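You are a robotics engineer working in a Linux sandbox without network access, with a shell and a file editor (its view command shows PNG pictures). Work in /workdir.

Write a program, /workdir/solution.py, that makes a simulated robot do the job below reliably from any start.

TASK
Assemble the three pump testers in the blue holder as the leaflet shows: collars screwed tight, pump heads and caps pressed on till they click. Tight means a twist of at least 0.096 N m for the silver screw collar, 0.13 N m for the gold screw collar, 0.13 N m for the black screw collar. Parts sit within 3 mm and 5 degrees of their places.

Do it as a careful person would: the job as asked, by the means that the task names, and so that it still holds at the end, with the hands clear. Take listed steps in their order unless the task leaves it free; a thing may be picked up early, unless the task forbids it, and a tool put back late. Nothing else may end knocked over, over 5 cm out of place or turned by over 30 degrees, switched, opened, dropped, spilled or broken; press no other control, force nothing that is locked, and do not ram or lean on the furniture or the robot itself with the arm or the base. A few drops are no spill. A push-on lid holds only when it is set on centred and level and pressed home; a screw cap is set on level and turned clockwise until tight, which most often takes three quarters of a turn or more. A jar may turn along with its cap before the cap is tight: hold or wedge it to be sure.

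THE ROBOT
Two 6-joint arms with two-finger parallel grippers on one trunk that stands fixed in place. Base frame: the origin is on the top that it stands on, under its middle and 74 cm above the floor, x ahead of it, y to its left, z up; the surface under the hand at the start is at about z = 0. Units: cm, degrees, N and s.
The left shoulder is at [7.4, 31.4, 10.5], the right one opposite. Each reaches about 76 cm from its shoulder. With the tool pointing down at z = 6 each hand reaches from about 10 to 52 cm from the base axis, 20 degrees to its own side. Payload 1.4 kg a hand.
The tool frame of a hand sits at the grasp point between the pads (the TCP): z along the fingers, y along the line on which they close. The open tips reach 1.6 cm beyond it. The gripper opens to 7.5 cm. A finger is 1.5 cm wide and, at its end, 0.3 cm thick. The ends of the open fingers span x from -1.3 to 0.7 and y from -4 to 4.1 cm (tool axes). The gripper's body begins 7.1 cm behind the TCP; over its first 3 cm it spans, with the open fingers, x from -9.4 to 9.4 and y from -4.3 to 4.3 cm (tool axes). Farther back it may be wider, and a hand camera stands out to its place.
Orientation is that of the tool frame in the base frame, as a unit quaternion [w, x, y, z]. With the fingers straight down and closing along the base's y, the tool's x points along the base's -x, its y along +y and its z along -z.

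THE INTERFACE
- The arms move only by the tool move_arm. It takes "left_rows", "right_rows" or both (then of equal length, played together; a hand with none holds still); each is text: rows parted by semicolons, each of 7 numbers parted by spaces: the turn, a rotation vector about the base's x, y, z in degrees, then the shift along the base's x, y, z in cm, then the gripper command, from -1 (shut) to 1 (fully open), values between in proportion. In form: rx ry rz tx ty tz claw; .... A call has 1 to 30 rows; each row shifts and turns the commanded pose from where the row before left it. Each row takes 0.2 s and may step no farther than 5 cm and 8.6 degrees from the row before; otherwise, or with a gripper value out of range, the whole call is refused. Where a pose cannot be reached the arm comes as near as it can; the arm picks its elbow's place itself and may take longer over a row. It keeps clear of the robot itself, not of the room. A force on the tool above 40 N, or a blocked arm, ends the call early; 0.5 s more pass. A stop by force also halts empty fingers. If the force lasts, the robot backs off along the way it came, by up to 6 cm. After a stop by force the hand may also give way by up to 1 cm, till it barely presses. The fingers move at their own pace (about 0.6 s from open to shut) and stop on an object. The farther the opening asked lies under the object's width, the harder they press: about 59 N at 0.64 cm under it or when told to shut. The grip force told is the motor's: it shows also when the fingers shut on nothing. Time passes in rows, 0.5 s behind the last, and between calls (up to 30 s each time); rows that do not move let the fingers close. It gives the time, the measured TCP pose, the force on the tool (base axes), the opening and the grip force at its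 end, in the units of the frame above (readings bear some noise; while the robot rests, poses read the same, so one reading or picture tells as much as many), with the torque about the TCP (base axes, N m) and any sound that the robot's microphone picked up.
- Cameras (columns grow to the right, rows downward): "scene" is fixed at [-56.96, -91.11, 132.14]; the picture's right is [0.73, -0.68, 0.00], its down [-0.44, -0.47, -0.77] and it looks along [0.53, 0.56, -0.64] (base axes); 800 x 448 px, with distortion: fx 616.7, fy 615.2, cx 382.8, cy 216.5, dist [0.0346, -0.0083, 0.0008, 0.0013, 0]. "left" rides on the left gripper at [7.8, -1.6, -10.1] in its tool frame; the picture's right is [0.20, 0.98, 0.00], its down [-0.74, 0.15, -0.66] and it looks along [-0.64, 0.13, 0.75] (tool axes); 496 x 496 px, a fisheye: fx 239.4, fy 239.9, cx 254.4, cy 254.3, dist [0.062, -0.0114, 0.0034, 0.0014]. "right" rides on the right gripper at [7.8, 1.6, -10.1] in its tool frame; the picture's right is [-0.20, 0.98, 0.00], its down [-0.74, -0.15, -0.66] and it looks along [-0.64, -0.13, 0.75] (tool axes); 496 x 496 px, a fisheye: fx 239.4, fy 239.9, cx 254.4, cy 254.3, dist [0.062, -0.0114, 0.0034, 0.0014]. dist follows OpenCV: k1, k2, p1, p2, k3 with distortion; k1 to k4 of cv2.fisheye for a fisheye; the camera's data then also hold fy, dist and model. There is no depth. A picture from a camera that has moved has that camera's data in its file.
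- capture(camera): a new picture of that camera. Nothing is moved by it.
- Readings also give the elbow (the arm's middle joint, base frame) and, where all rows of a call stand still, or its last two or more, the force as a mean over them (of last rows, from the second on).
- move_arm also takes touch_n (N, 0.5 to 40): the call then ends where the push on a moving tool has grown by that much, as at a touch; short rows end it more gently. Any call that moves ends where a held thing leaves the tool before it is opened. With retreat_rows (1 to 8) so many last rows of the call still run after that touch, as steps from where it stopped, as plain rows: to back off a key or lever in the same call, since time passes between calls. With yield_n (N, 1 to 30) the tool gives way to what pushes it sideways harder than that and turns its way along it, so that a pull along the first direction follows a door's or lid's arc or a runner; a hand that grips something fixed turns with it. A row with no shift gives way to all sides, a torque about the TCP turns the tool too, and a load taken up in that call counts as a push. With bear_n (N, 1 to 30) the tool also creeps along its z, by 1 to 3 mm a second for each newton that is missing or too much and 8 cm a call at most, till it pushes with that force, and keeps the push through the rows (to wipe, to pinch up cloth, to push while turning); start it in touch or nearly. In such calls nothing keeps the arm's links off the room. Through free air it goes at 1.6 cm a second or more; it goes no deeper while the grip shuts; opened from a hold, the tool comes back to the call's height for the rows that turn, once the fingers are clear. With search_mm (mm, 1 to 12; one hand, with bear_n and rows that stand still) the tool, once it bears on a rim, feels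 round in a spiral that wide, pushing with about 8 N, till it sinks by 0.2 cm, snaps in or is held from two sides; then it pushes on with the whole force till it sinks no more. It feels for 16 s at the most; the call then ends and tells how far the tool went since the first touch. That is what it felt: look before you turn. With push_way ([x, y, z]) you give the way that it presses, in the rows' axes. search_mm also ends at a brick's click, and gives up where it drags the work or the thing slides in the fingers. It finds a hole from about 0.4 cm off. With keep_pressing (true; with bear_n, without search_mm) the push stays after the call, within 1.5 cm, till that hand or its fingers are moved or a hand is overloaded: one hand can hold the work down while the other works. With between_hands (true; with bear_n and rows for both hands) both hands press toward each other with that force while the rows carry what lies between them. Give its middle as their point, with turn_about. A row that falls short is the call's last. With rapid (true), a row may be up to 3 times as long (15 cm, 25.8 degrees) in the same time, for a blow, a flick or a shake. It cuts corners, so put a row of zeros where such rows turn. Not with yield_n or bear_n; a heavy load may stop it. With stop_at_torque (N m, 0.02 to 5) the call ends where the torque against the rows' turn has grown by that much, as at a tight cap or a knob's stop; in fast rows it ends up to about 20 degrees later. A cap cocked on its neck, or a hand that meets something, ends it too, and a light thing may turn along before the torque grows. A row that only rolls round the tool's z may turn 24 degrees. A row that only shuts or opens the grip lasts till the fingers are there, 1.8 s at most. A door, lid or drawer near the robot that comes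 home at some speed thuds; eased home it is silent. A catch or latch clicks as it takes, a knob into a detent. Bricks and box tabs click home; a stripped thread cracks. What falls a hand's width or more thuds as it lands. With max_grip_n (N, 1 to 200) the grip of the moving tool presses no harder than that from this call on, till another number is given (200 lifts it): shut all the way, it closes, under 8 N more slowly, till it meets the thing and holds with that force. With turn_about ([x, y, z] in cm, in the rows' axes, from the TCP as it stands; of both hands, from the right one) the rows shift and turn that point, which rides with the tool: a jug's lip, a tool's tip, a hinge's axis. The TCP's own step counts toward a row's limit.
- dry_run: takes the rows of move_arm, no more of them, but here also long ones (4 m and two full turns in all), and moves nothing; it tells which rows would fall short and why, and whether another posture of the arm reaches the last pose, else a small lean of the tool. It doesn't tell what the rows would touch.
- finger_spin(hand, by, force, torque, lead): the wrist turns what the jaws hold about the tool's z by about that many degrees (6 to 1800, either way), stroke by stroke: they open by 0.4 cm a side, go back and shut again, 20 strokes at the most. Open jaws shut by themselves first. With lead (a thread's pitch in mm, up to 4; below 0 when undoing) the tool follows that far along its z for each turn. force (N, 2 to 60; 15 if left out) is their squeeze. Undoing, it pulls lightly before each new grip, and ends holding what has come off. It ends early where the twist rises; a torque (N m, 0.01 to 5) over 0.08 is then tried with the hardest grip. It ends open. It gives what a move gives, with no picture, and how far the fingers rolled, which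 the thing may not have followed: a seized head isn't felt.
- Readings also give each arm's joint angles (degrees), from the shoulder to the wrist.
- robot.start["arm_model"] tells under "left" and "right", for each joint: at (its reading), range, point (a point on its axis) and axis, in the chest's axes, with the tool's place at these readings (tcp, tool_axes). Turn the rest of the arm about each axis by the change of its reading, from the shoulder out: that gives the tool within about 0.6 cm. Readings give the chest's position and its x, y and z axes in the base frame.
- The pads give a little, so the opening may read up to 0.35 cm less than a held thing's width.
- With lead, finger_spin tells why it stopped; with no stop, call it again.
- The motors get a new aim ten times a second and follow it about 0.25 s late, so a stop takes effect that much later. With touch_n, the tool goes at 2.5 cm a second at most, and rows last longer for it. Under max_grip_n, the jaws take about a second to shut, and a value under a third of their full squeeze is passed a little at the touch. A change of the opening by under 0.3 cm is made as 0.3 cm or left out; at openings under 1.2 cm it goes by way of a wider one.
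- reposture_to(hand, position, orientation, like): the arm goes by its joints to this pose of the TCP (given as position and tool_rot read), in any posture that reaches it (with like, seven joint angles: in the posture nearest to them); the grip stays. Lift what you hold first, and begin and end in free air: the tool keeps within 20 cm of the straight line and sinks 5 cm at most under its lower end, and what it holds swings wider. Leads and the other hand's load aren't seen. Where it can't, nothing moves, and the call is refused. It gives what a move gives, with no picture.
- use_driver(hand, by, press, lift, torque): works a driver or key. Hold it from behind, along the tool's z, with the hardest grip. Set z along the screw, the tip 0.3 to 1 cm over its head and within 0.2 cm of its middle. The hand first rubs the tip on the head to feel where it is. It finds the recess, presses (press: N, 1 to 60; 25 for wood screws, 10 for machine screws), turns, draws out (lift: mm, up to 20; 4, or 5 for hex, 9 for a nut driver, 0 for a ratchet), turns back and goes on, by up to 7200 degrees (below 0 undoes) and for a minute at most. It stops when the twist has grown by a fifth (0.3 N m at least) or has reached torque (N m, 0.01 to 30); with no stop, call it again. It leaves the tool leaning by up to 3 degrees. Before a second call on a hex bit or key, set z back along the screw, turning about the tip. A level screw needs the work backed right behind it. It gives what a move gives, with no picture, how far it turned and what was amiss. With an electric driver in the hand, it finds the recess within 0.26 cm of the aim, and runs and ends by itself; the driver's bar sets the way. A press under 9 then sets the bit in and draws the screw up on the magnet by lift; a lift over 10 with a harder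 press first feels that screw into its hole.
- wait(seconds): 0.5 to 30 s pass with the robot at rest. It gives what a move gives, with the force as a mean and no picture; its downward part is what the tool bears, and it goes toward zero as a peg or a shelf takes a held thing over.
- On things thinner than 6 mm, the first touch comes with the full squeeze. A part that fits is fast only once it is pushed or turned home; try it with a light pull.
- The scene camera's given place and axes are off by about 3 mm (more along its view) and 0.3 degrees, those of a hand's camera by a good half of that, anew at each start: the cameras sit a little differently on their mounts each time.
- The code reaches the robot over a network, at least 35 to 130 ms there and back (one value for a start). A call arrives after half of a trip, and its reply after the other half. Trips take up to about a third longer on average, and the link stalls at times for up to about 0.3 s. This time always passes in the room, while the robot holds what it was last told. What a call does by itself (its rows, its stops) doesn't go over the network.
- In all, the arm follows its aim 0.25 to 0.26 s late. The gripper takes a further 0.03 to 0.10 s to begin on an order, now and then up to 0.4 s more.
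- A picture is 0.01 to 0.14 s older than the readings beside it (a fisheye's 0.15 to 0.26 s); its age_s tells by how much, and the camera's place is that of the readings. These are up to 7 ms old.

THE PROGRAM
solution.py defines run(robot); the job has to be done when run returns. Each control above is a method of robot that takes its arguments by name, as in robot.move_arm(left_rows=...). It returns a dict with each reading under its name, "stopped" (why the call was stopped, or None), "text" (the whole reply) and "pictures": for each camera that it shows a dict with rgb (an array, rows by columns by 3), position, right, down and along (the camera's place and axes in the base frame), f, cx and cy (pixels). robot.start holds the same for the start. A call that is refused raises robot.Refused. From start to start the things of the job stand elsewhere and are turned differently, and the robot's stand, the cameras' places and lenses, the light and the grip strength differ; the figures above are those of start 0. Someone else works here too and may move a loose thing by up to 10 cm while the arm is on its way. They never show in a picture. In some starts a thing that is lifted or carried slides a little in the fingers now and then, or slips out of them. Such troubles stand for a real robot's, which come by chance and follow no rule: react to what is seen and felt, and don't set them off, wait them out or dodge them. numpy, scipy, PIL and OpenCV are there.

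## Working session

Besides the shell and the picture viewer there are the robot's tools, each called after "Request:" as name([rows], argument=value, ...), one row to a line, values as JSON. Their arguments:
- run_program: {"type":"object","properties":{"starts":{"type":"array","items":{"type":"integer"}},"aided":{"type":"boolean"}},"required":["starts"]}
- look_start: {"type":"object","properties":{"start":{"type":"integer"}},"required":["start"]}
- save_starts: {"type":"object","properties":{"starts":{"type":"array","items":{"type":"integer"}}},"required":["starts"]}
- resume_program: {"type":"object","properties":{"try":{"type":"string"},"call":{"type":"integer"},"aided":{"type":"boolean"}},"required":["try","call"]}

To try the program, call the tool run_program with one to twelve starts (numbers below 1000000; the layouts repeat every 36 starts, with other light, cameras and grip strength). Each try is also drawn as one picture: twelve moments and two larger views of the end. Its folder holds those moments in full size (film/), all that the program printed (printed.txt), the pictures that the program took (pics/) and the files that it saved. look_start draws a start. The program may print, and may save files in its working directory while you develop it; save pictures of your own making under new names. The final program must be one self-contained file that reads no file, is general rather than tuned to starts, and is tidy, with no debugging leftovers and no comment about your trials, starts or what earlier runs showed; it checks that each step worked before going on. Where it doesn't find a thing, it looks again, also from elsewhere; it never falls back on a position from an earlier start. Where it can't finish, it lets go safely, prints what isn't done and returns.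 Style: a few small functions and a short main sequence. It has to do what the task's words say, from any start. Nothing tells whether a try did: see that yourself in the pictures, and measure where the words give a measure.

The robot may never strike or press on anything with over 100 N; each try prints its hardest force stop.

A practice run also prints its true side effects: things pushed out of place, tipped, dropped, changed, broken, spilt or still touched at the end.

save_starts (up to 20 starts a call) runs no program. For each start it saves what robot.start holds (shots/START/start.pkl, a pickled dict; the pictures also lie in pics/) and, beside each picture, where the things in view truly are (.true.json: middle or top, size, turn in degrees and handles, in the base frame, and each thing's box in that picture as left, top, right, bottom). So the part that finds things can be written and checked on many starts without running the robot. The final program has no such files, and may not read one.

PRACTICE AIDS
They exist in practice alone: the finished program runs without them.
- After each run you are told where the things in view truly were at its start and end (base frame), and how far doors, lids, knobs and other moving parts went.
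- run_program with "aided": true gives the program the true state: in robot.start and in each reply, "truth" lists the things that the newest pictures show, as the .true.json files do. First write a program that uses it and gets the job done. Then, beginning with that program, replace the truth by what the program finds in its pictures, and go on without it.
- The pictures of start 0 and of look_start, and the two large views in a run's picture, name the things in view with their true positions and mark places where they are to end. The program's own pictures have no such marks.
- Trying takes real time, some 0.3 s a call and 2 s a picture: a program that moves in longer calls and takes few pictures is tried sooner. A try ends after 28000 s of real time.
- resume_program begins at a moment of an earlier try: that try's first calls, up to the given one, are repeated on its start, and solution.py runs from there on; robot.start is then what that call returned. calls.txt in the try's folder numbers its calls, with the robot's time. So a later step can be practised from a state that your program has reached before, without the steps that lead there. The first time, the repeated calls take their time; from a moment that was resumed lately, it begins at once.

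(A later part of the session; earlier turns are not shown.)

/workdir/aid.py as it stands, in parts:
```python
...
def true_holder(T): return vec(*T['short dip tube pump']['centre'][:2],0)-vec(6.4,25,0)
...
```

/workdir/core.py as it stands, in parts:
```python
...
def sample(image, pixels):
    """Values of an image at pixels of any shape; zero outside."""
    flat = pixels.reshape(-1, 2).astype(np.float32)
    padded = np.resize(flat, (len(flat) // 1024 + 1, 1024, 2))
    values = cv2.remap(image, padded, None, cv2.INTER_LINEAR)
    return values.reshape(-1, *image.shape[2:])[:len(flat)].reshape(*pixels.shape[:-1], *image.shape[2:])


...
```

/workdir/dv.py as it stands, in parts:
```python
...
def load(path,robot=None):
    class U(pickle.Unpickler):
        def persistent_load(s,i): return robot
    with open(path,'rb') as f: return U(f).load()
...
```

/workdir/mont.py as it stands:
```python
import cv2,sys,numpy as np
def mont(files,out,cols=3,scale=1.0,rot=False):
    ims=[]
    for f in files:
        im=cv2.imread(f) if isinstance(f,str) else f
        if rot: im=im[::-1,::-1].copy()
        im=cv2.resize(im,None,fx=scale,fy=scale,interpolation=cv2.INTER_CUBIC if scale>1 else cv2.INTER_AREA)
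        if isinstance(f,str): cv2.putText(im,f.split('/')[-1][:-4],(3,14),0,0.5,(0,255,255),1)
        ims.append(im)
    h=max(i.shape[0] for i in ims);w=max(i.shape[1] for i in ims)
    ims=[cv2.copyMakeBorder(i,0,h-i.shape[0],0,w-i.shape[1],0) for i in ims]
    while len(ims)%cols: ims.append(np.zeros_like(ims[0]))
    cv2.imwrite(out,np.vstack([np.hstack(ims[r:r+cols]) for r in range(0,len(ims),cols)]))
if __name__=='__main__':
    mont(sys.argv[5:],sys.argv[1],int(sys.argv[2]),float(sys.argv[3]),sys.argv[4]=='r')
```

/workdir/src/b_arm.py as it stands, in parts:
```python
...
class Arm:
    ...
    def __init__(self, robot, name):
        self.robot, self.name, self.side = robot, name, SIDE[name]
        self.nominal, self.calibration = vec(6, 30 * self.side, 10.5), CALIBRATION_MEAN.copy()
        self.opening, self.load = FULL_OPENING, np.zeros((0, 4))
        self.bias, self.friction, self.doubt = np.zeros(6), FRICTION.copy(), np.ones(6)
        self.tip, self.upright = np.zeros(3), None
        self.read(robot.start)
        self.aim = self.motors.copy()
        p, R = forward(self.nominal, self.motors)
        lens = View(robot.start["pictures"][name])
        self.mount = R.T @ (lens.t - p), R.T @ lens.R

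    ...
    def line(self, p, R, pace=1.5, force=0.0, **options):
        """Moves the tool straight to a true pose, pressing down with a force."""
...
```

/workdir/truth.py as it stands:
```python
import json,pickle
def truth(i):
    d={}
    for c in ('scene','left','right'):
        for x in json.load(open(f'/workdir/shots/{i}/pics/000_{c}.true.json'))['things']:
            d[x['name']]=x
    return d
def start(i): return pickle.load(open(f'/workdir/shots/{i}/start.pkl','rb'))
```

Request:
run_program(starts=[1,2,3,4,5,7,13,15,25,31,32,20], aided=true)

```text
start 1: the program ran to its end; ended at 152 s after 95 calls; force stops 0; side effects: none; picture: runs/016_start1/film.png
truly, at the start (base frame, cm): serum tester bottle middle [39.6, -30.7, 4.1], turned 74.0 degrees; short dip tube pump middle [38.0, 43.0, 8.5], turned -90.0 degrees; foundation tester bottle middle [12.1, -9.9, 4.6], turned 68.0 degrees; medium dip tube pump middle [38.0, 55.0, 8.0], turned -90.0 degrees; cleanser tester bottle middle [30.8, -4.4, 5.3], turned 118.0 degrees; long dip tube pump middle [38.0, 49.0, 7.3], turned -90.0 degrees; silver screw collar middle [26.1, -22.2, 0.9], turned -108.0 degrees; silver rimmed cap middle [14.8, 50.4, 1.4], turned -117.0 degrees; gold screw collar middle [14.0, 22.7, 0.9], turned 14.0 degrees; gold pump head middle [21.3, 32.5, 0.8], turned -141.0 degrees; gold rimmed cap middle [23.1, 44.4, 1.6], turned 106.0 degrees; black screw collar middle [15.2, -3.0, 0.9], turned -52.0 degrees; black pump head middle [14.3, 16.8, 0.8], turned -91.0 degrees; black rimmed cap middle [31.7, -33.9, 1.8], turned 106.0 degrees; tester leaflet middle [47.5, -4.6, 13.3], turned -92.0 degrees; carton leaflet middle [50.6, 41.0, 13.3], turned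 90.0 degrees
truly, at the end (base frame, cm): serum tester bottle middle [39.6, -30.7, 4.1], turned 74.0 degrees; short dip tube pump middle [38.0, 43.0, 8.5], turned -90.0 degrees; foundation tester bottle middle [12.1, -9.9, 4.6], turned 68.0 degrees; medium dip tube pump middle [38.0, 55.0, 8.0], turned -90.0 degrees; cleanser tester bottle middle [30.8, -4.4, 5.3], turned 118.0 degrees; long dip tube pump middle [38.0, 49.0, 7.3], turned -90.0 degrees; silver screw collar middle [26.1, -22.2, 0.9], turned -108.0 degrees; silver pump head middle [37.1, 65.4, 0.8], turned -156.0 degrees; silver rimmed cap middle [14.8, 50.4, 1.4], turned -117.0 degrees; gold screw collar middle [14.0, 22.7, 0.9], turned 14.0 degrees; gold pump head middle [21.3, 32.5, 0.8], turned -141.0 degrees; gold rimmed cap middle [23.1, 44.4, 1.6], turned 106.0 degrees; black screw collar middle [15.2, -3.0, 0.9], turned -52.0 degrees; black pump head middle [14.3, 16.8, 0.8], turned -91.0 degrees; black rimmed cap middle [31.7, -33.9, 1.8], turned 106.0 degrees; tester leaflet middle [47.5, -4.6, 13.3], turned -92.0 degrees
truly, parts that move: brown shipping carton back top flap turns from 90 (shut) to 0 (open) degrees: 0 at the start, 0 to 0 on the way, 0 at the end
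rough [34.85 23.75  0.  ] 16.9
left [31.57 18.34  0.  ] [146, 151, 146, 170, 159, 173] 39.3
right [30.51 18.08 -0.  ] [146, 151, 146, 170, 159, 173, 0, 0, 0, 0, 0, 0, 0, 0, 167, 156, 182, 165, 177, 169] 112.9
done [30.67 18.04 -0.  ] 28 151.8 cpu 12.026256558
CHECKPOINT survey call 95 clock 151.8

start 2: the program ran to its end; ended at 154 s after 98 calls; force stops 0; side effects: none; picture: runs/016_start2/film.png
truly, at the start (base frame, cm): serum tester bottle middle [29.7, -4.9, 4.1], turned -119.0 degrees; short dip tube pump middle [38.0, 43.0, 8.5], turned -90.0 degrees; foundation tester bottle middle [38.7, 11.0, 4.6], turned 89.0 degrees; medium dip tube pump middle [38.0, 55.0, 8.0], turned -90.0 degrees; cleanser tester bottle middle [21.4, 5.9, 5.3], turned 27.0 degrees; long dip tube pump middle [38.0, 49.0, 7.3], turned -90.0 degrees; silver screw collar middle [17.3, -12.9, 0.9], turned -146.0 degrees; silver pump head middle [18.5, 33.4, 0.8], turned -91.0 degrees; silver rimmed cap middle [29.9, 36.6, 1.4], turned 37.0 degrees; gold screw collar middle [25.6, -13.6, 0.9], turned 86.0 degrees; gold pump head middle [20.7, 44.0, 0.8], turned 180.0 degrees; gold rimmed cap middle [16.6, 19.5, 1.6], turned -72.0 degrees; black screw collar middle [29.7, -31.1, 0.9], turned 161.0 degrees; black pump head middle [23.1, 29.7, 0.8], turned -120.0 degrees; black rimmed cap middle [32.9, -13.3, 1.8], turned -119.0 degrees; carton leaflet middle [50.6, 41.0, 13.3], turned 90.0 degrees
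truly, at the end (base frame, cm): serum tester bottle middle [29.7, -4.9, 4.1], turned -119.0 degrees; short dip tube pump middle [38.0, 43.0, 8.5], turned -90.0 degrees; foundation tester bottle middle [38.7, 11.0, 4.6], turned 89.0 degrees; medium dip tube pump middle [38.0, 55.0, 8.0], turned -90.0 degrees; cleanser tester bottle middle [21.4, 5.9, 5.3], turned 27.0 degrees; long dip tube pump middle [38.0, 49.0, 7.3], turned -90.0 degrees; silver screw collar middle [17.3, -12.9, 0.9], turned -146.0 degrees; silver pump head middle [18.5, 33.4, 0.8], turned -91.0 degrees; silver rimmed cap middle [29.9, 36.6, 1.4], turned 37.0 degrees; gold screw collar middle [25.6, -13.6, 0.9], turned 86.0 degrees; gold pump head middle [20.7, 44.0, 0.8], turned 180.0 degrees; gold rimmed cap middle [16.6, 19.5, 1.6], turned -72.0 degrees; black screw collar middle [29.7, -31.1, 0.9], turned 161.0 degrees; black pump head middle [23.1, 29.7, 0.8], turned -120.0 degrees; black rimmed cap middle [32.9, -13.3, 1.8], turned -119.0 degrees; tester leaflet middle [52.8, -4.4, 13.3], turned -87.0 degrees
rough [30.1 17.   0. ] 16.5
left [31.55 18.15  0.  ] [178, 178, 164, 146, 164, 156] 40.6
right [32.18 17.87  0.  ] [178, 178, 164, 146, 164, 156, 0, 0, 0, 0, 0, 0, 0, 0, 184, 177, 178, 182, 0, 147, 174] 119.1
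done [31.97 18.34  0.  ] 29 153.7 cpu 12.218657312
CHECKPOINT survey call 98 clock 153.7

start 3: the program ran to its end; ended at 154 s after 95 calls; force stops 0; side effects: none; picture: runs/016_start3/film.png
truly, at the start (base frame, cm): serum tester bottle middle [5.9, 15.5, 4.1], turned -11.0 degrees; short dip tube pump middle [38.0, 43.0, 8.5], turned -90.0 degrees; foundation tester bottle middle [22.3, -17.3, 4.6], turned -172.0 degrees; medium dip tube pump middle [38.0, 55.0, 8.0], turned -90.0 degrees; cleanser tester bottle middle [14.9, -17.1, 5.3], turned 123.0 degrees; long dip tube pump middle [38.0, 49.0, 7.3], turned -90.0 degrees; silver screw collar middle [39.6, 13.5, 0.9], turned -94.0 degrees; silver pump head middle [23.6, 10.9, 0.8], turned 111.0 degrees; silver rimmed cap middle [28.4, 42.0, 1.4], turned -167.0 degrees; gold screw collar middle [15.1, 10.1, 0.9], turned 37.0 degrees; gold pump head middle [18.1, 20.4, 0.8], turned -29.0 degrees; gold rimmed cap middle [27.8, 58.3, 1.6], turned 63.0 degrees; black screw collar middle [33.0, -7.8, 0.9], turned -10.0 degrees; black pump head middle [20.6, 43.5, 0.8], turned -114.0 degrees; black rimmed cap middle [12.2, 0.8, 1.8], turned -31.0 degrees; tester leaflet middle [53.6, -4.7, 13.3], turned -89.0 degrees
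truly, at the end (base frame, cm): serum tester bottle middle [5.9, 15.5, 4.1], turned -11.0 degrees; short dip tube pump middle [38.0, 43.0, 8.5], turned -90.0 degrees; foundation tester bottle middle [22.3, -17.3, 4.6], turned -172.0 degrees; medium dip tube pump middle [38.0, 55.0, 8.0], turned -90.0 degrees; cleanser tester bottle middle [14.9, -17.1, 5.3], turned 123.0 degrees; long dip tube pump middle [38.0, 49.0, 7.3], turned -90.0 degrees; silver screw collar middle [39.6, 13.5, 0.9], turned -94.0 degrees; silver pump head middle [23.6, 10.9, 0.8], turned 111.0 degrees; silver rimmed cap middle [28.4, 42.0, 1.4], turned -167.0 degrees; gold screw collar middle [15.1, 10.1, 0.9], turned 37.0 degrees; gold pump head middle [18.1, 20.4, 0.8], turned -29.0 degrees; gold rimmed cap middle [27.8, 58.3, 1.6], turned 63.0 degrees; black screw collar middle [33.0, -7.8, 0.9], turned -10.0 degrees; black pump head middle [20.6, 43.5, 0.8], turned -114.0 degrees; black rimmed cap middle [12.2, 0.8, 1.8], turned -31.0 degrees; tester leaflet middle [53.6, -4.7, 13.3], turned -89.0 degrees
rough [31.6  19.25  0.  ] 17.4
left [32.48 18.38 -0.  ] [191, 191, 189, 185, 176, 189] 40.2
right [31.41 18.23 -0.  ] [191, 191, 189, 185, 176, 189, 0, 0, 0, 0, 0, 0, 0, 0, 179, 191, 189, 186, 190, 186] 114.8
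done [31.21 18.18 -0.  ] 28 153.7 cpu 11.955525295
CHECKPOINT survey call 95 clock 153.7

start 4: the program ran to its end; ended at 150 s after 95 calls; force stops 0; side effects: none; picture: runs/016_start4/film.png
truly, at the start (base frame, cm): serum tester bottle middle [16.9, 2.8, 4.1], turned -109.0 degrees; short dip tube pump middle [38.0, 43.0, 8.5], turned -90.0 degrees; foundation tester bottle middle [22.3, -4.3, 4.6], turned 48.0 degrees; medium dip tube pump middle [38.0, 55.0, 8.0], turned -90.0 degrees; cleanser tester bottle middle [29.9, -6.0, 5.3], turned 136.0 degrees; long dip tube pump middle [38.0, 49.0, 7.3], turned -90.0 degrees; silver screw collar middle [23.2, 2.6, 0.9], turned -56.0 degrees; silver pump head middle [19.7, 27.6, 0.8], turned 169.0 degrees; silver rimmed cap middle [10.3, 46.3, 1.4], turned 88.0 degrees; gold screw collar middle [34.5, -13.9, 0.9], turned -59.0 degrees; gold pump head middle [30.7, 53.1, 0.8], turned -9.0 degrees; gold rimmed cap middle [19.5, 50.6, 1.6], turned 104.0 degrees; black screw collar middle [37.3, 11.3, 0.9], turned -25.0 degrees; black pump head middle [24.6, 58.5, 0.8], turned 66.0 degrees; black rimmed cap middle [9.4, -9.0, 1.8], turned -71.0 degrees; tester leaflet middle [54.3, -8.4, 13.3], turned -90.0 degrees
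truly, at the end (base frame, cm): serum tester bottle middle [16.9, 2.8, 4.1], turned -109.0 degrees; short dip tube pump middle [38.0, 43.0, 8.5], turned -90.0 degrees; foundation tester bottle middle [22.3, -4.3, 4.6], turned 48.0 degrees; medium dip tube pump middle [38.0, 55.0, 8.0], turned -90.0 degrees; cleanser tester bottle middle [29.9, -6.0, 5.3], turned 136.0 degrees; long dip tube pump middle [38.0, 49.0, 7.3], turned -90.0 degrees; silver screw collar middle [23.2, 2.6, 0.9], turned -56.0 degrees; silver pump head middle [19.7, 27.6, 0.8], turned 169.0 degrees; silver rimmed cap middle [10.3, 46.3, 1.4], turned 88.0 degrees; gold screw collar middle [34.5, -13.9, 0.9], turned -59.0 degrees; gold pump head middle [30.7, 53.1, 0.8], turned -9.0 degrees; gold rimmed cap middle [19.5, 50.6, 1.6], turned 104.0 degrees; black screw collar middle [37.3, 11.3, 0.9], turned -25.0 degrees; black rimmed cap middle [9.4, -9.0, 1.8], turned -71.0 degrees; carton leaflet middle [50.6, 41.0, 13.3], turned 90.0 degrees
rough [30.85 16.25  0.  ] 17.4
left [30.46 18.07  0.  ] [190, 183, 187, 177, 191, 180] 42.9
right [31.61 17.93  0.  ] [190, 183, 187, 177, 191, 180, 0, 0, 0, 0, 0, 0, 0, 0, 173, 183, 190, 146, 188, 179] 111.8
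done [31.55 18.29  0.  ] 28 149.7 cpu 12.045682337999999
CHECKPOINT survey call 95 clock 149.7

start 5: the program ran to its end; ended at 78 s after 50 calls; force stops 1, the hardest at 44 N; side effects: none; picture: runs/016_start5/film.png
truly, at the start (base frame, cm): short dip tube pump middle [38.0, 3.0, 8.5], turned -90.0 degrees; foundation tester bottle middle [31.8, -52.7, 4.6], turned -44.0 degrees; medium dip tube pump middle [38.0, 15.0, 8.0], turned -90.0 degrees; cleanser tester bottle middle [48.5, -71.5, 5.3], turned 115.0 degrees; long dip tube pump middle [38.0, 9.0, 7.3], turned -90.0 degrees; silver screw collar middle [37.0, -21.8, 0.9], turned 166.0 degrees; silver pump head middle [6.7, 8.5, 0.8], turned 70.0 degrees; silver rimmed cap middle [30.7, -0.5, 1.4], turned 75.0 degrees; gold screw collar middle [18.8, -44.7, 0.9], turned -172.0 degrees; gold pump head middle [15.6, -14.3, 0.8], turned -82.0 degrees; gold rimmed cap middle [22.5, -3.5, 1.6], turned -86.0 degrees; black screw collar middle [39.4, -30.4, 0.9], turned -51.0 degrees; black pump head middle [18.0, 6.7, 0.8], turned 109.0 degrees; black rimmed cap middle [14.3, -52.1, 1.8], turned 44.0 degrees; tester leaflet middle [53.9, -44.5, 13.3], turned -90.0 degrees; carton leaflet middle [50.6, 1.0, 13.3], turned 90.0 degrees
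truly, at the end (base frame, cm): serum tester bottle middle [14.6, -22.8, 4.1], turned 43.0 degrees; short dip tube pump middle [38.0, 3.0, 8.5], turned -90.0 degrees; foundation tester bottle middle [31.8, -52.7, 4.6], turned -44.0 degrees; medium dip tube pump middle [38.0, 15.0, 8.0], turned -90.0 degrees; cleanser tester bottle middle [48.5, -71.5, 5.3], turned 115.0 degrees; long dip tube pump middle [38.0, 9.0, 7.3], turned -90.0 degrees; silver rimmed cap middle [30.7, -0.5, 1.4], turned 75.0 degrees; gold screw collar middle [18.8, -44.7, 0.9], turned -172.0 degrees; gold pump head middle [15.6, -14.3, 0.8], turned -82.0 degrees; black screw collar middle [39.4, -30.4, 0.9], turned -51.0 degrees; black rimmed cap middle [14.3, -52.1, 1.8], turned 44.0 degrees; tester leaflet middle [53.9, -44.5, 13.3], turned -90.0 degrees
rough [ 31.35 -22.25   0.  ] 16.6
left [ 30.53 -21.36  -0.  ] [166, 182, 179, 181, 181, 180] 42.5
  [50 78.4s] {} stops so far: 1, the hardest at 44 N|stopped in row 12 (left hand): the force on the tool passed its limit at 44 N (the readings are from after the stop); the commanded pose is now the measured one | stopped: stopped in row 12 (left hand): the force on the tool passed its limit at 44 N (the readings are from after the stop); the commanded pose is now the measured one
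Traceback (most recent call last):
  File "/workdir/xp.py", line 61, in run
    try: f(robot)
         ~^^^^^^^
  File "solution.py", line 10, in run
    survey(cell,arm,TABLE[TABLE[:,1]*arm.side>-4])
    ~~~~~~^^^^^^^^^^^^^^^^^^^^^^^^^^^^^^^^^^^^^^^^
  File "/workdir/core.py", line 861, in survey
    arm.travel(p[i], R[i], cell.solids(arm))
    ~~~~~~~~~~^^^^^^^^^^^^^^^^^^^^^^^^^^^^^^
  File "/workdir/core.py", line 530, in travel
    raise Trouble(f"the {self.name} arm was stopped on its way: {self.reply['stopped']}")
core.Trouble: the left arm was stopped on its way: stopped in row 12 (left hand): the force on the tool passed its limit at 44 N (the readings are from after the stop); the commanded pose is now the measured one

start 7: the program ran to its end; ended at 140 s after 95 calls; force stops 0; side effects: none; picture: runs/016_start7/film.png
truly, at the start (base frame, cm): serum tester bottle middle [13.7, -47.7, 4.1], turned 35.0 degrees; short dip tube pump middle [38.0, 3.0, 8.5], turned -90.0 degrees; foundation tester bottle middle [37.9, -48.4, 4.6], turned -8.0 degrees; medium dip tube pump middle [38.0, 15.0, 8.0], turned -90.0 degrees; cleanser tester bottle middle [22.4, -72.6, 5.3], turned 26.0 degrees; long dip tube pump middle [38.0, 9.0, 7.3], turned -90.0 degrees; silver screw collar middle [35.2, -57.8, 0.9], turned -66.0 degrees; silver pump head middle [38.4, -20.5, 0.8], turned -11.0 degrees; silver rimmed cap middle [17.4, 6.8, 1.4], turned 173.0 degrees; gold screw collar middle [19.0, -12.2, 0.9], turned -154.0 degrees; gold pump head middle [23.1, -23.3, 0.8], turned -163.0 degrees; gold rimmed cap middle [31.0, 0.0, 1.6], turned 111.0 degrees; black screw collar middle [29.1, -53.6, 0.9], turned 113.0 degrees; black pump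 head middle [11.3, -6.5, 0.8], turned -59.0 degrees; black rimmed cap middle [21.1, -29.0, 1.8], turned 72.0 degrees; tester leaflet middle [51.2, -48.4, 13.3], turned -89.0 degrees
truly, at the end (base frame, cm): serum tester bottle middle [13.7, -47.7, 4.1], turned 35.0 degrees; short dip tube pump middle [38.0, 3.0, 8.5], turned -90.0 degrees; foundation tester bottle middle [37.9, -48.4, 4.6], turned -8.0 degrees; medium dip tube pump middle [38.0, 15.0, 8.0], turned -90.0 degrees; cleanser tester bottle middle [22.4, -72.6, 5.3], turned 26.0 degrees; long dip tube pump middle [38.0, 9.0, 7.3], turned -90.0 degrees; silver screw collar middle [35.2, -57.8, 0.9], turned -66.0 degrees; silver pump head middle [38.4, -20.5, 0.8], turned -11.0 degrees; silver rimmed cap middle [17.4, 6.8, 1.4], turned 173.0 degrees; gold screw collar middle [19.0, -12.2, 0.9], turned -154.0 degrees; gold pump head middle [23.1, -23.3, 0.8], turned -163.0 degrees; gold rimmed cap middle [31.0, 0.0, 1.6], turned 111.0 degrees; black screw collar middle [29.1, -53.6, 0.9], turned 113.0 degrees; black pump head middle [11.3, -6.5, 0.8], turned -59.0 degrees; black rimmed cap middle [21.1, -29.0, 1.8], turned 72.0 degrees; tester leaflet middle [51.2, -48.4, 13.3], turned -89.0 degrees
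rough [ 32.85 -21.     0.  ] 16.7
left [ 30.96 -21.46  -0.  ] [181, 158, 167, 180, 170, 189] 42.4
right [ 31.84 -21.7    0.  ] [181, 158, 167, 180, 170, 189, 0, 0, 0, 0, 0, 0, 0, 0, 169, 185, 153, 174, 166, 175] 106.5
done [ 31.84 -21.89   0.  ] 28 140.1 cpu 11.821585758
CHECKPOINT survey call 95 clock 140.1

start 13: the program ran to its end; ended at 150 s after 98 calls; force stops 0; side effects: none; picture: runs/016_start13/film.png
truly, at the start (base frame, cm): serum tester bottle middle [26.4, -6.7, 4.1], turned -16.0 degrees; short dip tube pump middle [38.0, 43.0, 8.5], turned -90.0 degrees; foundation tester bottle middle [18.2, -27.0, 4.6], turned 115.0 degrees; medium dip tube pump middle [38.0, 55.0, 8.0], turned -90.0 degrees; cleanser tester bottle middle [23.7, 9.7, 5.3], turned -36.0 degrees; long dip tube pump middle [38.0, 49.0, 7.3], turned -90.0 degrees; silver screw collar middle [39.6, 12.0, 0.9], turned -109.0 degrees; silver pump head middle [23.6, 31.6, 0.8], turned -81.0 degrees; silver rimmed cap middle [17.9, 33.9, 1.4], turned -51.0 degrees; gold screw collar middle [8.3, -12.3, 0.9], turned 164.0 degrees; gold pump head middle [31.9, 37.1, 0.8], turned -163.0 degrees; gold rimmed cap middle [8.7, 48.8, 1.6], turned -58.0 degrees; black screw collar middle [37.9, 0.8, 0.9], turned 91.0 degrees; black pump head middle [22.0, 16.2, 0.8], turned 166.0 degrees; black rimmed cap middle [19.6, -3.4, 1.8], turned -106.0 degrees; carton leaflet middle [50.6, 41.0, 13.3], turned 90.0 degrees
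truly, at the end (base frame, cm): serum tester bottle middle [26.4, -6.7, 4.1], turned -16.0 degrees; short dip tube pump middle [38.0, 43.0, 8.5], turned -90.0 degrees; foundation tester bottle middle [18.2, -27.0, 4.6], turned 115.0 degrees; medium dip tube pump middle [38.0, 55.0, 8.0], turned -90.0 degrees; cleanser tester bottle middle [23.7, 9.7, 5.3], turned -36.0 degrees; long dip tube pump middle [38.0, 49.0, 7.3], turned -90.0 degrees; silver screw collar middle [39.6, 12.0, 0.9], turned -109.0 degrees; silver pump head middle [23.6, 31.6, 0.8], turned -81.0 degrees; silver rimmed cap middle [17.9, 33.9, 1.4], turned -51.0 degrees; gold screw collar middle [8.3, -12.3, 0.9], turned 164.0 degrees; gold pump head middle [31.9, 37.1, 0.8], turned -163.0 degrees; gold rimmed cap middle [8.7, 48.8, 1.6], turned -58.0 degrees; black screw collar middle [37.9, 0.8, 0.9], turned 91.0 degrees; black pump head middle [22.0, 16.2, 0.8], turned 166.0 degrees; black rimmed cap middle [19.6, -3.4, 1.8], turned -106.0 degrees; tester leaflet middle [54.6, -4.5, 13.3], turned -89.0 degrees
rough [32.6 18.   0. ] 16.5
left [30.68 17.9  -0.  ] [172, 160, 123, 160, 158, 122] 40.0
right [30.03 17.79 -0.  ] [172, 160, 123, 160, 158, 122, 0, 0, 0, 0, 0, 0, 0, 0, 159, 144, 171, 0, 176, 133, 160] 111.1
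done [30.16 18.18 -0.  ] 29 150.2 cpu 12.173236515
CHECKPOINT survey call 98 clock 150.2

start 15: the program ran to its end; ended at 143 s after 95 calls; force stops 0; side effects: none; picture: runs/016_start15/film.png
truly, at the start (base frame, cm): serum tester bottle middle [28.5, -27.0, 4.1], turned 174.0 degrees; short dip tube pump middle [38.0, 38.0, 8.5], turned -90.0 degrees; foundation tester bottle middle [22.8, -17.9, 4.6], turned 14.0 degrees; medium dip tube pump middle [38.0, 50.0, 8.0], turned -90.0 degrees; cleanser tester bottle middle [40.0, 2.7, 5.3], turned 73.0 degrees; long dip tube pump middle [38.0, 44.0, 7.3], turned -90.0 degrees; silver screw collar middle [16.0, 11.2, 0.9], turned 40.0 degrees; silver pump head middle [39.7, 8.7, 0.8], turned -47.0 degrees; silver rimmed cap middle [22.6, 11.7, 1.4], turned -173.0 degrees; gold screw collar middle [33.8, -22.1, 0.9], turned 133.0 degrees; gold pump head middle [14.3, 46.4, 0.8], turned 98.0 degrees; gold rimmed cap middle [20.1, 52.5, 1.6], turned 173.0 degrees; black screw collar middle [31.1, -8.0, 0.9], turned 35.0 degrees; black pump head middle [37.5, 15.0, 0.8], turned -63.0 degrees; black rimmed cap middle [10.8, -6.3, 1.8], turned 38.0 degrees; tester leaflet middle [54.5, -11.8, 13.3], turned -89.0 degrees
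truly, at the end (base frame, cm): serum tester bottle middle [28.5, -27.0, 4.1], turned 174.0 degrees; short dip tube pump middle [38.0, 38.0, 8.5], turned -90.0 degrees; foundation tester bottle middle [22.8, -17.9, 4.6], turned 14.0 degrees; medium dip tube pump middle [38.0, 50.0, 8.0], turned -90.0 degrees; cleanser tester bottle middle [40.0, 2.7, 5.3], turned 73.0 degrees; long dip tube pump middle [38.0, 44.0, 7.3], turned -90.0 degrees; silver screw collar middle [16.0, 11.2, 0.9], turned 40.0 degrees; silver pump head middle [39.7, 8.7, 0.8], turned -47.0 degrees; silver rimmed cap middle [22.6, 11.7, 1.4], turned -173.0 degrees; gold screw collar middle [33.8, -22.1, 0.9], turned 133.0 degrees; gold pump head middle [14.3, 46.4, 0.8], turned 98.0 degrees; gold rimmed cap middle [20.1, 52.5, 1.6], turned 173.0 degrees; black screw collar middle [31.1, -8.0, 0.9], turned 35.0 degrees; black pump head middle [37.5, 15.0, 0.8], turned -63.0 degrees; black rimmed cap middle [10.8, -6.3, 1.8], turned 38.0 degrees; tester leaflet middle [54.5, -11.8, 13.3], turned -89.0 degrees
rough [30.85 12.25  0.  ] 17.1
left [31.5  12.74 -0.  ] [183, 165, 187, 172, 189, 176] 42.9
right [31.06 12.77 -0.  ] [183, 165, 187, 172, 189, 176, 0, 0, 0, 0, 0, 0, 0, 0, 186, 186, 171, 186, 177, 167] 109.2
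done [31.16 13.08 -0.  ] 28 142.7 cpu 11.887693957
CHECKPOINT survey call 95 clock 142.7

start 25: the program ran to its end; ended at 147 s after 95 calls; force stops 0; side effects: none; picture: runs/016_start25/film.png
truly, at the start (base frame, cm): serum tester bottle middle [7.0, -6.5, 4.1], turned 8.0 degrees; short dip tube pump middle [38.0, 43.0, 8.5], turned -90.0 degrees; foundation tester bottle middle [31.7, -15.0, 4.6], turned 98.0 degrees; medium dip tube pump middle [38.0, 55.0, 8.0], turned -90.0 degrees; cleanser tester bottle middle [24.3, -2.9, 5.3], turned 128.0 degrees; long dip tube pump middle [38.0, 49.0, 7.3], turned -90.0 degrees; silver screw collar middle [44.4, -32.0, 0.9], turned -144.0 degrees; silver pump head middle [11.9, 9.9, 0.8], turned -52.0 degrees; silver rimmed cap middle [23.0, 17.2, 1.4], turned 109.0 degrees; gold screw collar middle [26.3, -18.8, 0.9], turned -173.0 degrees; gold pump head middle [25.4, 38.9, 0.8], turned -33.0 degrees; gold rimmed cap middle [15.0, 44.0, 1.6], turned -160.0 degrees; black screw collar middle [21.1, -25.3, 0.9], turned 108.0 degrees; black pump head middle [14.2, 26.7, 0.8], turned 155.0 degrees; black rimmed cap middle [11.5, 0.4, 1.8], turned -153.0 degrees; carton leaflet middle [50.6, 41.0, 13.3], turned 90.0 degrees
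truly, at the end (base frame, cm): serum tester bottle middle [7.0, -6.5, 4.1], turned 8.0 degrees; short dip tube pump middle [38.0, 43.0, 8.5], turned -90.0 degrees; foundation tester bottle middle [31.7, -15.0, 4.6], turned 98.0 degrees; medium dip tube pump middle [38.0, 55.0, 8.0], turned -90.0 degrees; cleanser tester bottle middle [24.3, -2.9, 5.3], turned 128.0 degrees; long dip tube pump middle [38.0, 49.0, 7.3], turned -90.0 degrees; silver screw collar middle [44.4, -32.0, 0.9], turned -144.0 degrees; silver pump head middle [11.9, 9.9, 0.8], turned -52.0 degrees; silver rimmed cap middle [23.0, 17.2, 1.4], turned 109.0 degrees; gold screw collar middle [26.3, -18.8, 0.9], turned -173.0 degrees; gold pump head middle [25.4, 38.9, 0.8], turned -33.0 degrees; gold rimmed cap middle [15.0, 44.0, 1.6], turned -160.0 degrees; black screw collar middle [21.1, -25.3, 0.9], turned 108.0 degrees; black pump head middle [14.2, 26.7, 0.8], turned 155.0 degrees; black rimmed cap middle [11.5, 0.4, 1.8], turned -153.0 degrees; carton leaflet middle [50.6, 41.0, 13.3], turned 90.0 degrees
rough [30.1 19.5  0. ] 16.4
left [33.24 17.85 -0.  ] [190, 190, 182, 166, 185, 190] 40.1
right [32.73 17.95 -0.  ] [190, 190, 182, 166, 185, 190, 0, 0, 0, 0, 0, 0, 0, 0, 180, 189, 157, 171, 186, 169] 107.2
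done [32.47 17.79 -0.  ] 28 146.5 cpu 11.936842278
CHECKPOINT survey call 95 clock 146.5

start 31: the program ran to its end; ended at 147 s after 95 calls; force stops 0; side effects: none; picture: runs/016_start31/film.png
truly, at the start (base frame, cm): serum tester bottle middle [16.8, -20.3, 4.1], turned -163.0 degrees; short dip tube pump middle [38.0, 43.0, 8.5], turned -90.0 degrees; foundation tester bottle middle [15.4, 5.1, 4.6], turned -149.0 degrees; medium dip tube pump middle [38.0, 55.0, 8.0], turned -90.0 degrees; cleanser tester bottle middle [26.5, -0.4, 5.3], turned 115.0 degrees; long dip tube pump middle [38.0, 49.0, 7.3], turned -90.0 degrees; silver screw collar middle [34.3, -8.3, 0.9], turned -130.0 degrees; silver pump head middle [17.8, 32.5, 0.8], turned 70.0 degrees; silver rimmed cap middle [17.3, 16.5, 1.4], turned -56.0 degrees; gold screw collar middle [6.6, -7.1, 0.9], turned -112.0 degrees; gold pump head middle [36.2, 66.7, 0.8], turned 57.0 degrees; gold rimmed cap middle [22.7, 38.0, 1.6], turned -87.0 degrees; black screw collar middle [35.3, -2.9, 0.9], turned -85.0 degrees; black pump head middle [12.9, 26.7, 0.8], turned -108.0 degrees; black rimmed cap middle [23.9, 9.6, 1.8], turned 166.0 degrees; carton leaflet middle [50.6, 41.0, 13.3], turned 90.0 degrees
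truly, at the end (base frame, cm): short dip tube pump middle [38.0, 43.0, 8.5], turned -90.0 degrees; foundation tester bottle middle [15.4, 5.1, 4.6], turned -149.0 degrees; medium dip tube pump middle [38.0, 55.0, 8.0], turned -90.0 degrees; cleanser tester bottle middle [26.5, -0.4, 5.3], turned 115.0 degrees; long dip tube pump middle [38.0, 49.0, 7.3], turned -90.0 degrees; silver screw collar middle [34.3, -8.3, 0.9], turned -130.0 degrees; silver pump head middle [17.8, 32.5, 0.8], turned 70.0 degrees; silver rimmed cap middle [17.3, 16.5, 1.4], turned -56.0 degrees; gold screw collar middle [6.6, -7.1, 0.9], turned -112.0 degrees; gold pump head middle [36.2, 66.7, 0.8], turned 57.0 degrees; gold rimmed cap middle [22.7, 38.0, 1.6], turned -87.0 degrees; black screw collar middle [35.3, -2.9, 0.9], turned -85.0 degrees; black rimmed cap middle [23.9, 9.6, 1.8], turned 166.0 degrees; tester leaflet middle [53.4, -5.0, 13.3], turned -90.0 degrees; carton leaflet middle [50.6, 41.0, 13.3], turned 90.0 degrees; eye cream box middle [71.0, -18.5, 1.7], turned 90.0 degrees
rough [28.6 17.5  0. ] 16.4
left [31.33 18.24  0.  ] [168, 174, 136, 166, 178, 164] 39.6
right [31.16 18.13 -0.  ] [168, 174, 136, 166, 178, 164, 0, 0, 0, 0, 0, 0, 0, 0, 166, 160, 191, 158, 176, 167] 108.9
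done [31.26 18.2  -0.  ] 28 147.1 cpu 12.045512723
CHECKPOINT survey call 95 clock 147.1

start 32: the program ran to its end; ended at 144 s after 95 calls; force stops 0; side effects: none; picture: runs/016_start32/film.png
truly, at the start (base frame, cm): serum tester bottle middle [39.6, -32.8, 4.1], turned -162.0 degrees; short dip tube pump middle [38.0, 43.0, 8.5], turned -90.0 degrees; foundation tester bottle middle [32.6, -21.3, 4.6], turned -91.0 degrees; medium dip tube pump middle [38.0, 55.0, 8.0], turned -90.0 degrees; cleanser tester bottle middle [20.8, -13.5, 5.3], turned -170.0 degrees; long dip tube pump middle [38.0, 49.0, 7.3], turned -90.0 degrees; silver screw collar middle [11.7, -1.9, 0.9], turned -48.0 degrees; silver pump head middle [17.3, 32.1, 0.8], turned -57.0 degrees; silver rimmed cap middle [22.8, 35.9, 1.4], turned -129.0 degrees; gold screw collar middle [38.0, -12.5, 0.9], turned -1.0 degrees; gold pump head middle [30.7, 36.3, 0.8], turned -77.0 degrees; gold rimmed cap middle [23.1, 24.2, 1.6], turned 49.0 degrees; black screw collar middle [33.3, -3.3, 0.9], turned -80.0 degrees; black pump head middle [21.7, 12.1, 0.8], turned -89.0 degrees; black rimmed cap middle [37.6, 8.8, 1.8], turned -76.0 degrees; carton leaflet middle [50.6, 41.0, 13.3], turned 90.0 degrees
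truly, at the end (base frame, cm): serum tester bottle middle [39.6, -32.8, 4.1], turned -162.0 degrees; short dip tube pump middle [38.0, 43.0, 8.5], turned -90.0 degrees; foundation tester bottle middle [32.6, -21.3, 4.6], turned -91.0 degrees; medium dip tube pump middle [38.0, 55.0, 8.0], turned -90.0 degrees; cleanser tester bottle middle [20.8, -13.5, 5.3], turned -170.0 degrees; long dip tube pump middle [38.0, 49.0, 7.3], turned -90.0 degrees; silver pump head middle [17.3, 32.1, 0.8], turned -57.0 degrees; silver rimmed cap middle [22.8, 35.9, 1.4], turned -129.0 degrees; gold screw collar middle [38.0, -12.5, 0.9], turned -1.0 degrees; gold pump head middle [30.7, 36.3, 0.8], turned -77.0 degrees; gold rimmed cap middle [23.1, 24.2, 1.6], turned 49.0 degrees; black screw collar middle [33.3, -3.3, 0.9], turned -80.0 degrees; black rimmed cap middle [37.6, 8.8, 1.8], turned -76.0 degrees; tester leaflet middle [53.8, -3.6, 13.3], turned -89.0 degrees; carton leaflet middle [50.6, 41.0, 13.3], turned 90.0 degrees; brown shipping carton left top flap middle [70.5, 6.5, 0.8], turned to 0.0 degrees (shut 90.0, open 0.0)
truly, parts that move: brown shipping carton left top flap turns from 90 (shut) to 0 (open) degrees: 0 at the start, 0 to 0 on the way, 0 at the end
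rough [30.1  18.75  0.  ] 16.1
left [32.44 17.92 -0.  ] [185, 187, 178, 159, 171, 170] 39.5
right [31.78 17.91 -0.  ] [185, 187, 178, 159, 171, 170, 0, 0, 0, 0, 0, 0, 0, 0, 177, 190, 181, 158, 173, 163] 107.3
done [31.74 17.85 -0.  ] 28 144.1 cpu 11.82942881
CHECKPOINT survey call 95 clock 144.1

start 20: the program ran to its end; ended at 144 s after 98 calls; force stops 0; side effects: none; picture: runs/016_start20/film.png
truly, at the start (base frame, cm): serum tester bottle middle [25.5, -31.2, 4.1], turned 74.0 degrees; short dip tube pump middle [38.0, 33.0, 8.5], turned -90.0 degrees; foundation tester bottle middle [32.3, -22.7, 4.6], turned -59.0 degrees; medium dip tube pump middle [38.0, 45.0, 8.0], turned -90.0 degrees; cleanser tester bottle middle [21.0, 9.1, 5.3], turned 24.0 degrees; long dip tube pump middle [38.0, 39.0, 7.3], turned -90.0 degrees; silver screw collar middle [30.8, -31.4, 0.9], turned -28.0 degrees; silver pump head middle [13.6, 17.7, 0.8], turned -75.0 degrees; silver rimmed cap middle [8.9, 43.2, 1.4], turned 35.0 degrees; gold screw collar middle [20.5, -5.0, 0.9], turned -76.0 degrees; gold pump head middle [25.2, 38.3, 0.8], turned -176.0 degrees; gold rimmed cap middle [9.2, 10.5, 1.6], turned 127.0 degrees; black screw collar middle [16.6, 1.7, 0.9], turned 76.0 degrees; black pump head middle [21.4, 25.7, 0.8], turned -4.0 degrees; black rimmed cap middle [27.6, -13.9, 1.8], turned 109.0 degrees; tester leaflet middle [53.4, -15.0, 13.3], turned -90.0 degrees
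truly, at the end (base frame, cm): serum tester bottle middle [25.5, -31.2, 4.1], turned 74.0 degrees; short dip tube pump middle [38.0, 33.0, 8.5], turned -90.0 degrees; foundation tester bottle middle [32.3, -22.7, 4.6], turned -59.0 degrees; medium dip tube pump middle [38.0, 45.0, 8.0], turned -90.0 degrees; cleanser tester bottle middle [21.0, 9.1, 5.3], turned 24.0 degrees; long dip tube pump middle [38.0, 39.0, 7.3], turned -90.0 degrees; silver screw collar middle [30.8, -31.4, 0.9], turned -28.0 degrees; silver rimmed cap middle [8.9, 43.2, 1.4], turned 35.0 degrees; gold screw collar middle [20.5, -5.0, 0.9], turned -76.0 degrees; gold rimmed cap middle [9.2, 10.5, 1.6], turned 127.0 degrees; black pump head middle [21.4, 25.7, 0.8], turned -4.0 degrees; black rimmed cap middle [27.6, -13.9, 1.8], turned 109.0 degrees; tester leaflet middle [53.4, -15.0, 13.3], turned -90.0 degrees; carton leaflet middle [50.6, 31.0, 13.3], turned 90.0 degrees
rough [30.85  8.75  0.  ] 16.6
left [31.85  7.87 -0.  ] [185, 183, 0, 138, 188, 175, 186] 44.5
right [31.33  7.91 -0.  ] [185, 183, 0, 138, 188, 175, 186, 0, 0, 0, 0, 0, 0, 0, 0, 178, 182, 163, 178, 182, 159] 109.8
done [31.35  7.69 -0.  ] 29 143.4 cpu 12.159588901
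CHECKPOINT survey call 98 clock 143.4
```

```bash
ls /workdir/runs
```

```text
003_start0
004_start17
004_start8
005_start0
005_start19
005_start27
005_start33
005_start6
005_start8
006_start19
006_start33
006_start8
007_start8
008_start8
009_start8
010_start8
011_start8
012_start8
013_start8
014_start8
015_start8
016_start1
016_start13
016_start15
016_start2
016_start20
016_start25
016_start3
016_start31
016_start32
016_start4
016_start5
016_start7
```

```bash
cd /workdir && ls runs/016_start5/film; python3 - <<'EOF'
import pickle,numpy as np
L=pickle.load(open('/workdir/runs/016_start5/log.pkl','rb'))
for l in L[-7:]:
    r=l['r']; print(l['n'],l['name'],r.get('left_position'),r.get('left_joint angles'),r.get('left_contact_force'),r.get('left_moment'),r.get('right_position'),r.get('right_joint angles'),r.get('right_contact_force'), len(l['args'].get('left_rows','').split(';')))
EOF
cd runs/016_start5/film; f=$(ls | tail -4); python3 /workdir/mont.py /workdir/v/m.png 2 0.9 n $f
```

```text
00_0s.png
01_6s.png
02_13s.png
03_29s.png
04_35s.png
05_41s.png
06_47s.png
07_55s.png
08_61s.png
09_72s.png
10_78s.png
11_78s.png
44 move_arm [23.85, 47.77, 15.71] [-33.0, -6.4, 0.0, 103.9, 78.8, 93.2, -76.6] [3.0, -0.6, 2.1] [-0.02, -0.05, 0.04] [18.13, -47.44, 21.28] [-55.2, -42.3, 0.0, 120.1, 55.9, 90.1, 0.1] [0.7, 1.9, -0.7] 11
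45 wait [23.86, 47.78, 15.7] [-33.0, -6.4, 0.0, 103.9, 78.8, 93.2, -76.6] [2.1, -0.8, 1.1] [-0.01, -0.1, 0.01] [18.13, -47.44, 21.29] [-55.2, -42.3, 0.0, 120.1, 55.8, 90.1, 0.1] [0.6, 0.5, 0.4] 1
46 capture None None None None None None None 1
47 move_arm [42.53, 35.51, 19.79] [-7.9, 18.1, 0.0, 66.1, 78.8, 87.9, -13.9] [-1.4, 0.4, -1.2] [0.06, -0.03, 0.01] [18.12, -47.45, 21.29] [-55.2, -42.3, 0.0, 120.1, 55.8, 90.1, 0.1] [-0.2, 1.7, 0.0] 8
48 wait [42.53, 35.51, 19.78] [-7.9, 18.1, 0.0, 66.1, 78.8, 87.9, -13.9] [-2.4, -0.5, -1.4] [0.05, -0.04, -0.01] [18.13, -47.45, 21.29] [-55.2, -42.3, 0.0, 120.1, 55.8, 90.1, 0.1] [-0.3, 1.9, -0.6] 1
49 capture None None None None None None None 1
50 move_arm [29.15, 51.14, 20.1] [-50.4, 7.9, 0.0, 78.8, 84.2, 62.5, -56.0] [-2.3, -1.5, -0.8] [-0.08, 0.01, -0.07] [18.13, -47.39, 21.34] [-55.1, -42.5, 0.0, 120.1, 55.9, 90.2, 0.2] [0.5, 0.9, -0.2] 13
```

View /workdir/v/m.png

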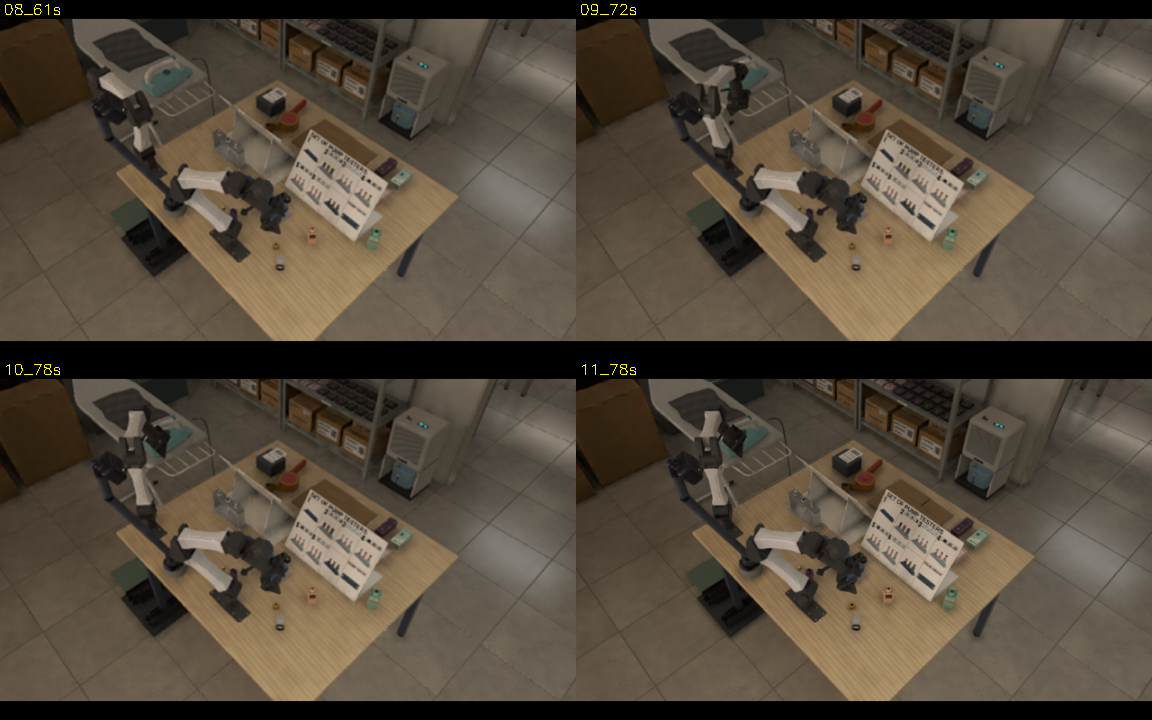

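```bash
cd /workdir && cat > w3.py <<'EOF'
from xp import *
from mont import mont
import pickle
rel=[];L=[];H={}
for n in range(36):
    T=truth(n)
    k=[x for x in T if 'dip tube' in x]
    if not k: continue
    hy=T[k[0]]['centre'][1]-{'short':25,'medium':37,'long':31}[k[0].split()[0]]; hx=T[k[0]]['centre'][0]-6.4
    H[n]=(hx,hy)
    rel+=[(x['centre'][0]-hx,x['centre'][1]-hy) for nm,x in T.items() if nm in aid.NAMES.values()]
    if 'tester leaflet' in T: x=T['tester leaflet']; L.append((x['centre'][0]-hx,x['centre'][1]-hy,x['yaw']))
    s=pickle.load(open(f'shots/{n}/start.pkl','rb')); H[n]+=(s['left_position'][:2],s['right_position'][:2])
print({n:h for n,h in H.items() if h[1]<10 or n<3}); rel=np.array(rel); print(rel.min(0),rel.max(0)); print(np.array(L).min(0),np.array(L).max(0)); print(sorted(set((round(h[0],1),round(h[1],1)) for h in H.values())))
print(sorted(set(nm for n in range(36) for nm in truth(n))-set(aid.NAMES.values())))
mont([f'shots/{n}/pics/000_scene.png' for n in (1,5,7,8,20,33)],'v/m.png',3,0.65)
EOF
python3 w3.py
```

```text
{0: (31.6, 18.0, [22.26, 50.91], [39.83, -29.44]), 1: (31.6, 18.0, [22.11, 51.25], [30.74, -29.52]), 2: (31.6, 18.0, [30.65, 29.56], [39.57, -29.47]), 5: (31.6, -22.0, [39.92, 29.45], [39.67, -29.51]), 7: (31.6, -22.0, [39.9, 29.41], [39.49, -29.52]), 8: (31.6, -2.0, [30.0, 24.22], [40.02, -29.54]), 9: (31.6, -12.0, [29.88, 24.29], [39.91, -29.46]), 10: (31.6, 8.0, [30.41, 29.49], [39.98, -29.57]), 11: (31.6, -2.0, [30.08, 29.56], [39.59, -29.43]), 12: (31.6, -12.0, [30.55, 29.49], [39.75, -29.44]), 14: (31.6, 8.0, [30.29, 29.52], [39.59, -29.59]), 16: (31.6, 8.0, [27.29, 45.74], [39.85, -29.49]), 17: (31.6, -2.0, [30.66, 29.55], [39.77, -29.5]), 20: (31.6, 8.0, [30.54, 29.45], [39.89, -29.45]), 21: (31.6, 8.0, [30.05, 24.26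], [30.7, -29.53]), 22: (31.6, 8.0, [30.53, 29.57], [39.81, -29.45]), 23: (31.6, -12.0, [30.0, 24.22], [39.79, -29.52]), 24: (31.6, -2.0, [30.63, 29.56], [39.78, -29.41]), 27: (31.6, 8.0, [29.92, 24.24], [39.62, -29.5]), 28: (31.6, 8.0, [23.35, 49.83], [39.69, -29.53]), 29: (31.6, -12.0, [29.88, 24.24], [39.82, -29.58]), 30: (31.6, 8.0, [25.83, 47.56], [39.68, -29.5]), 33: (31.6, -2.0, [30.58, 29.54], [39.61, -29.6]), 34: (31.6, -22.0, [39.74, 29.52], [39.98, -29.49])}
[-28.8 -53.1] [16.9 49.2]
[ 14.4 -29.  -97. ] [ 23.5 -20.8 -86. ]
[(26.6, 13.0), (31.6, -22.0), (31.6, -12.0), (31.6, -2.0), (31.6, 8.0), (31.6, 13.0), (31.6, 18.0)]
['bronzer box', 'carton leaflet', 'tester leaflet']
```

View /workdir/v/m.png

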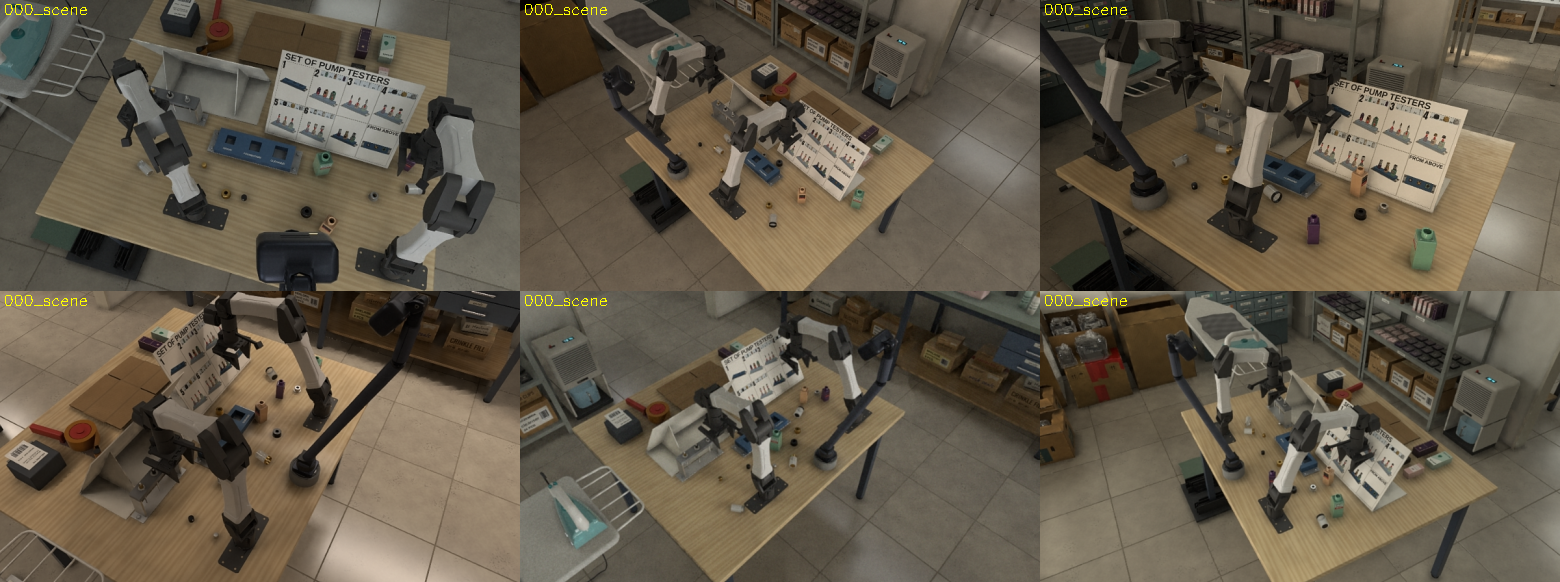

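```bash
cd /workdir && cat > w4.py <<'EOF'
from xp import *
from mont import mont
import pickle
ims=[]
for z in (0,14):
  for n in (1,20,33,5):
    T=truth(n); h=aid.true_holder(T); pic=pickle.load(open(f'shots/{n}/start.pkl','rb'))['pictures']['scene']
    xs=np.arange(70,-40,-0.3); ys=np.arange(140,30,-0.3)
    P=np.stack(np.broadcast_arrays(xs[:,None],ys,z),-1)+h
    R=np.array([pic[k] for k in('right','down','along')]).T; X=((P-pic['position'])@R).reshape(-1,3)
    K=np.array([[pic['f'],0,pic['cx']],[0,pic['fy'],pic['cy']],[0,0,1]])
    px=cv2.projectPoints(X,np.zeros(3),np.zeros(3),K,np.array(pic['dist']))[0].reshape(P.shape[0],-1,2)
    im=np.ascontiguousarray(np.uint8(np.clip(sample(np.float32(pic['rgb']),px)*1.5,0,255))[...,::-1])
    for x in range(-40,71,20): cv2.line(im,(0,int((70-x)/.3)),(8,int((70-x)/.3)),(0,255,255)); cv2.putText(im,str(x),(10,int((70-x)/.3)+4),0,.4,(0,255,255))
    for y in range(40,141,20): cv2.line(im,(int((140-y)/.3),0),(int((140-y)/.3),366),(0,160,160)); cv2.putText(im,str(y),(int((140-y)/.3),12),0,.4,(0,255,255))
    ims.append(im)
mont(ims,'v/m.png',4)
EOF
python3 w4.py
```

```text
(no output)
```

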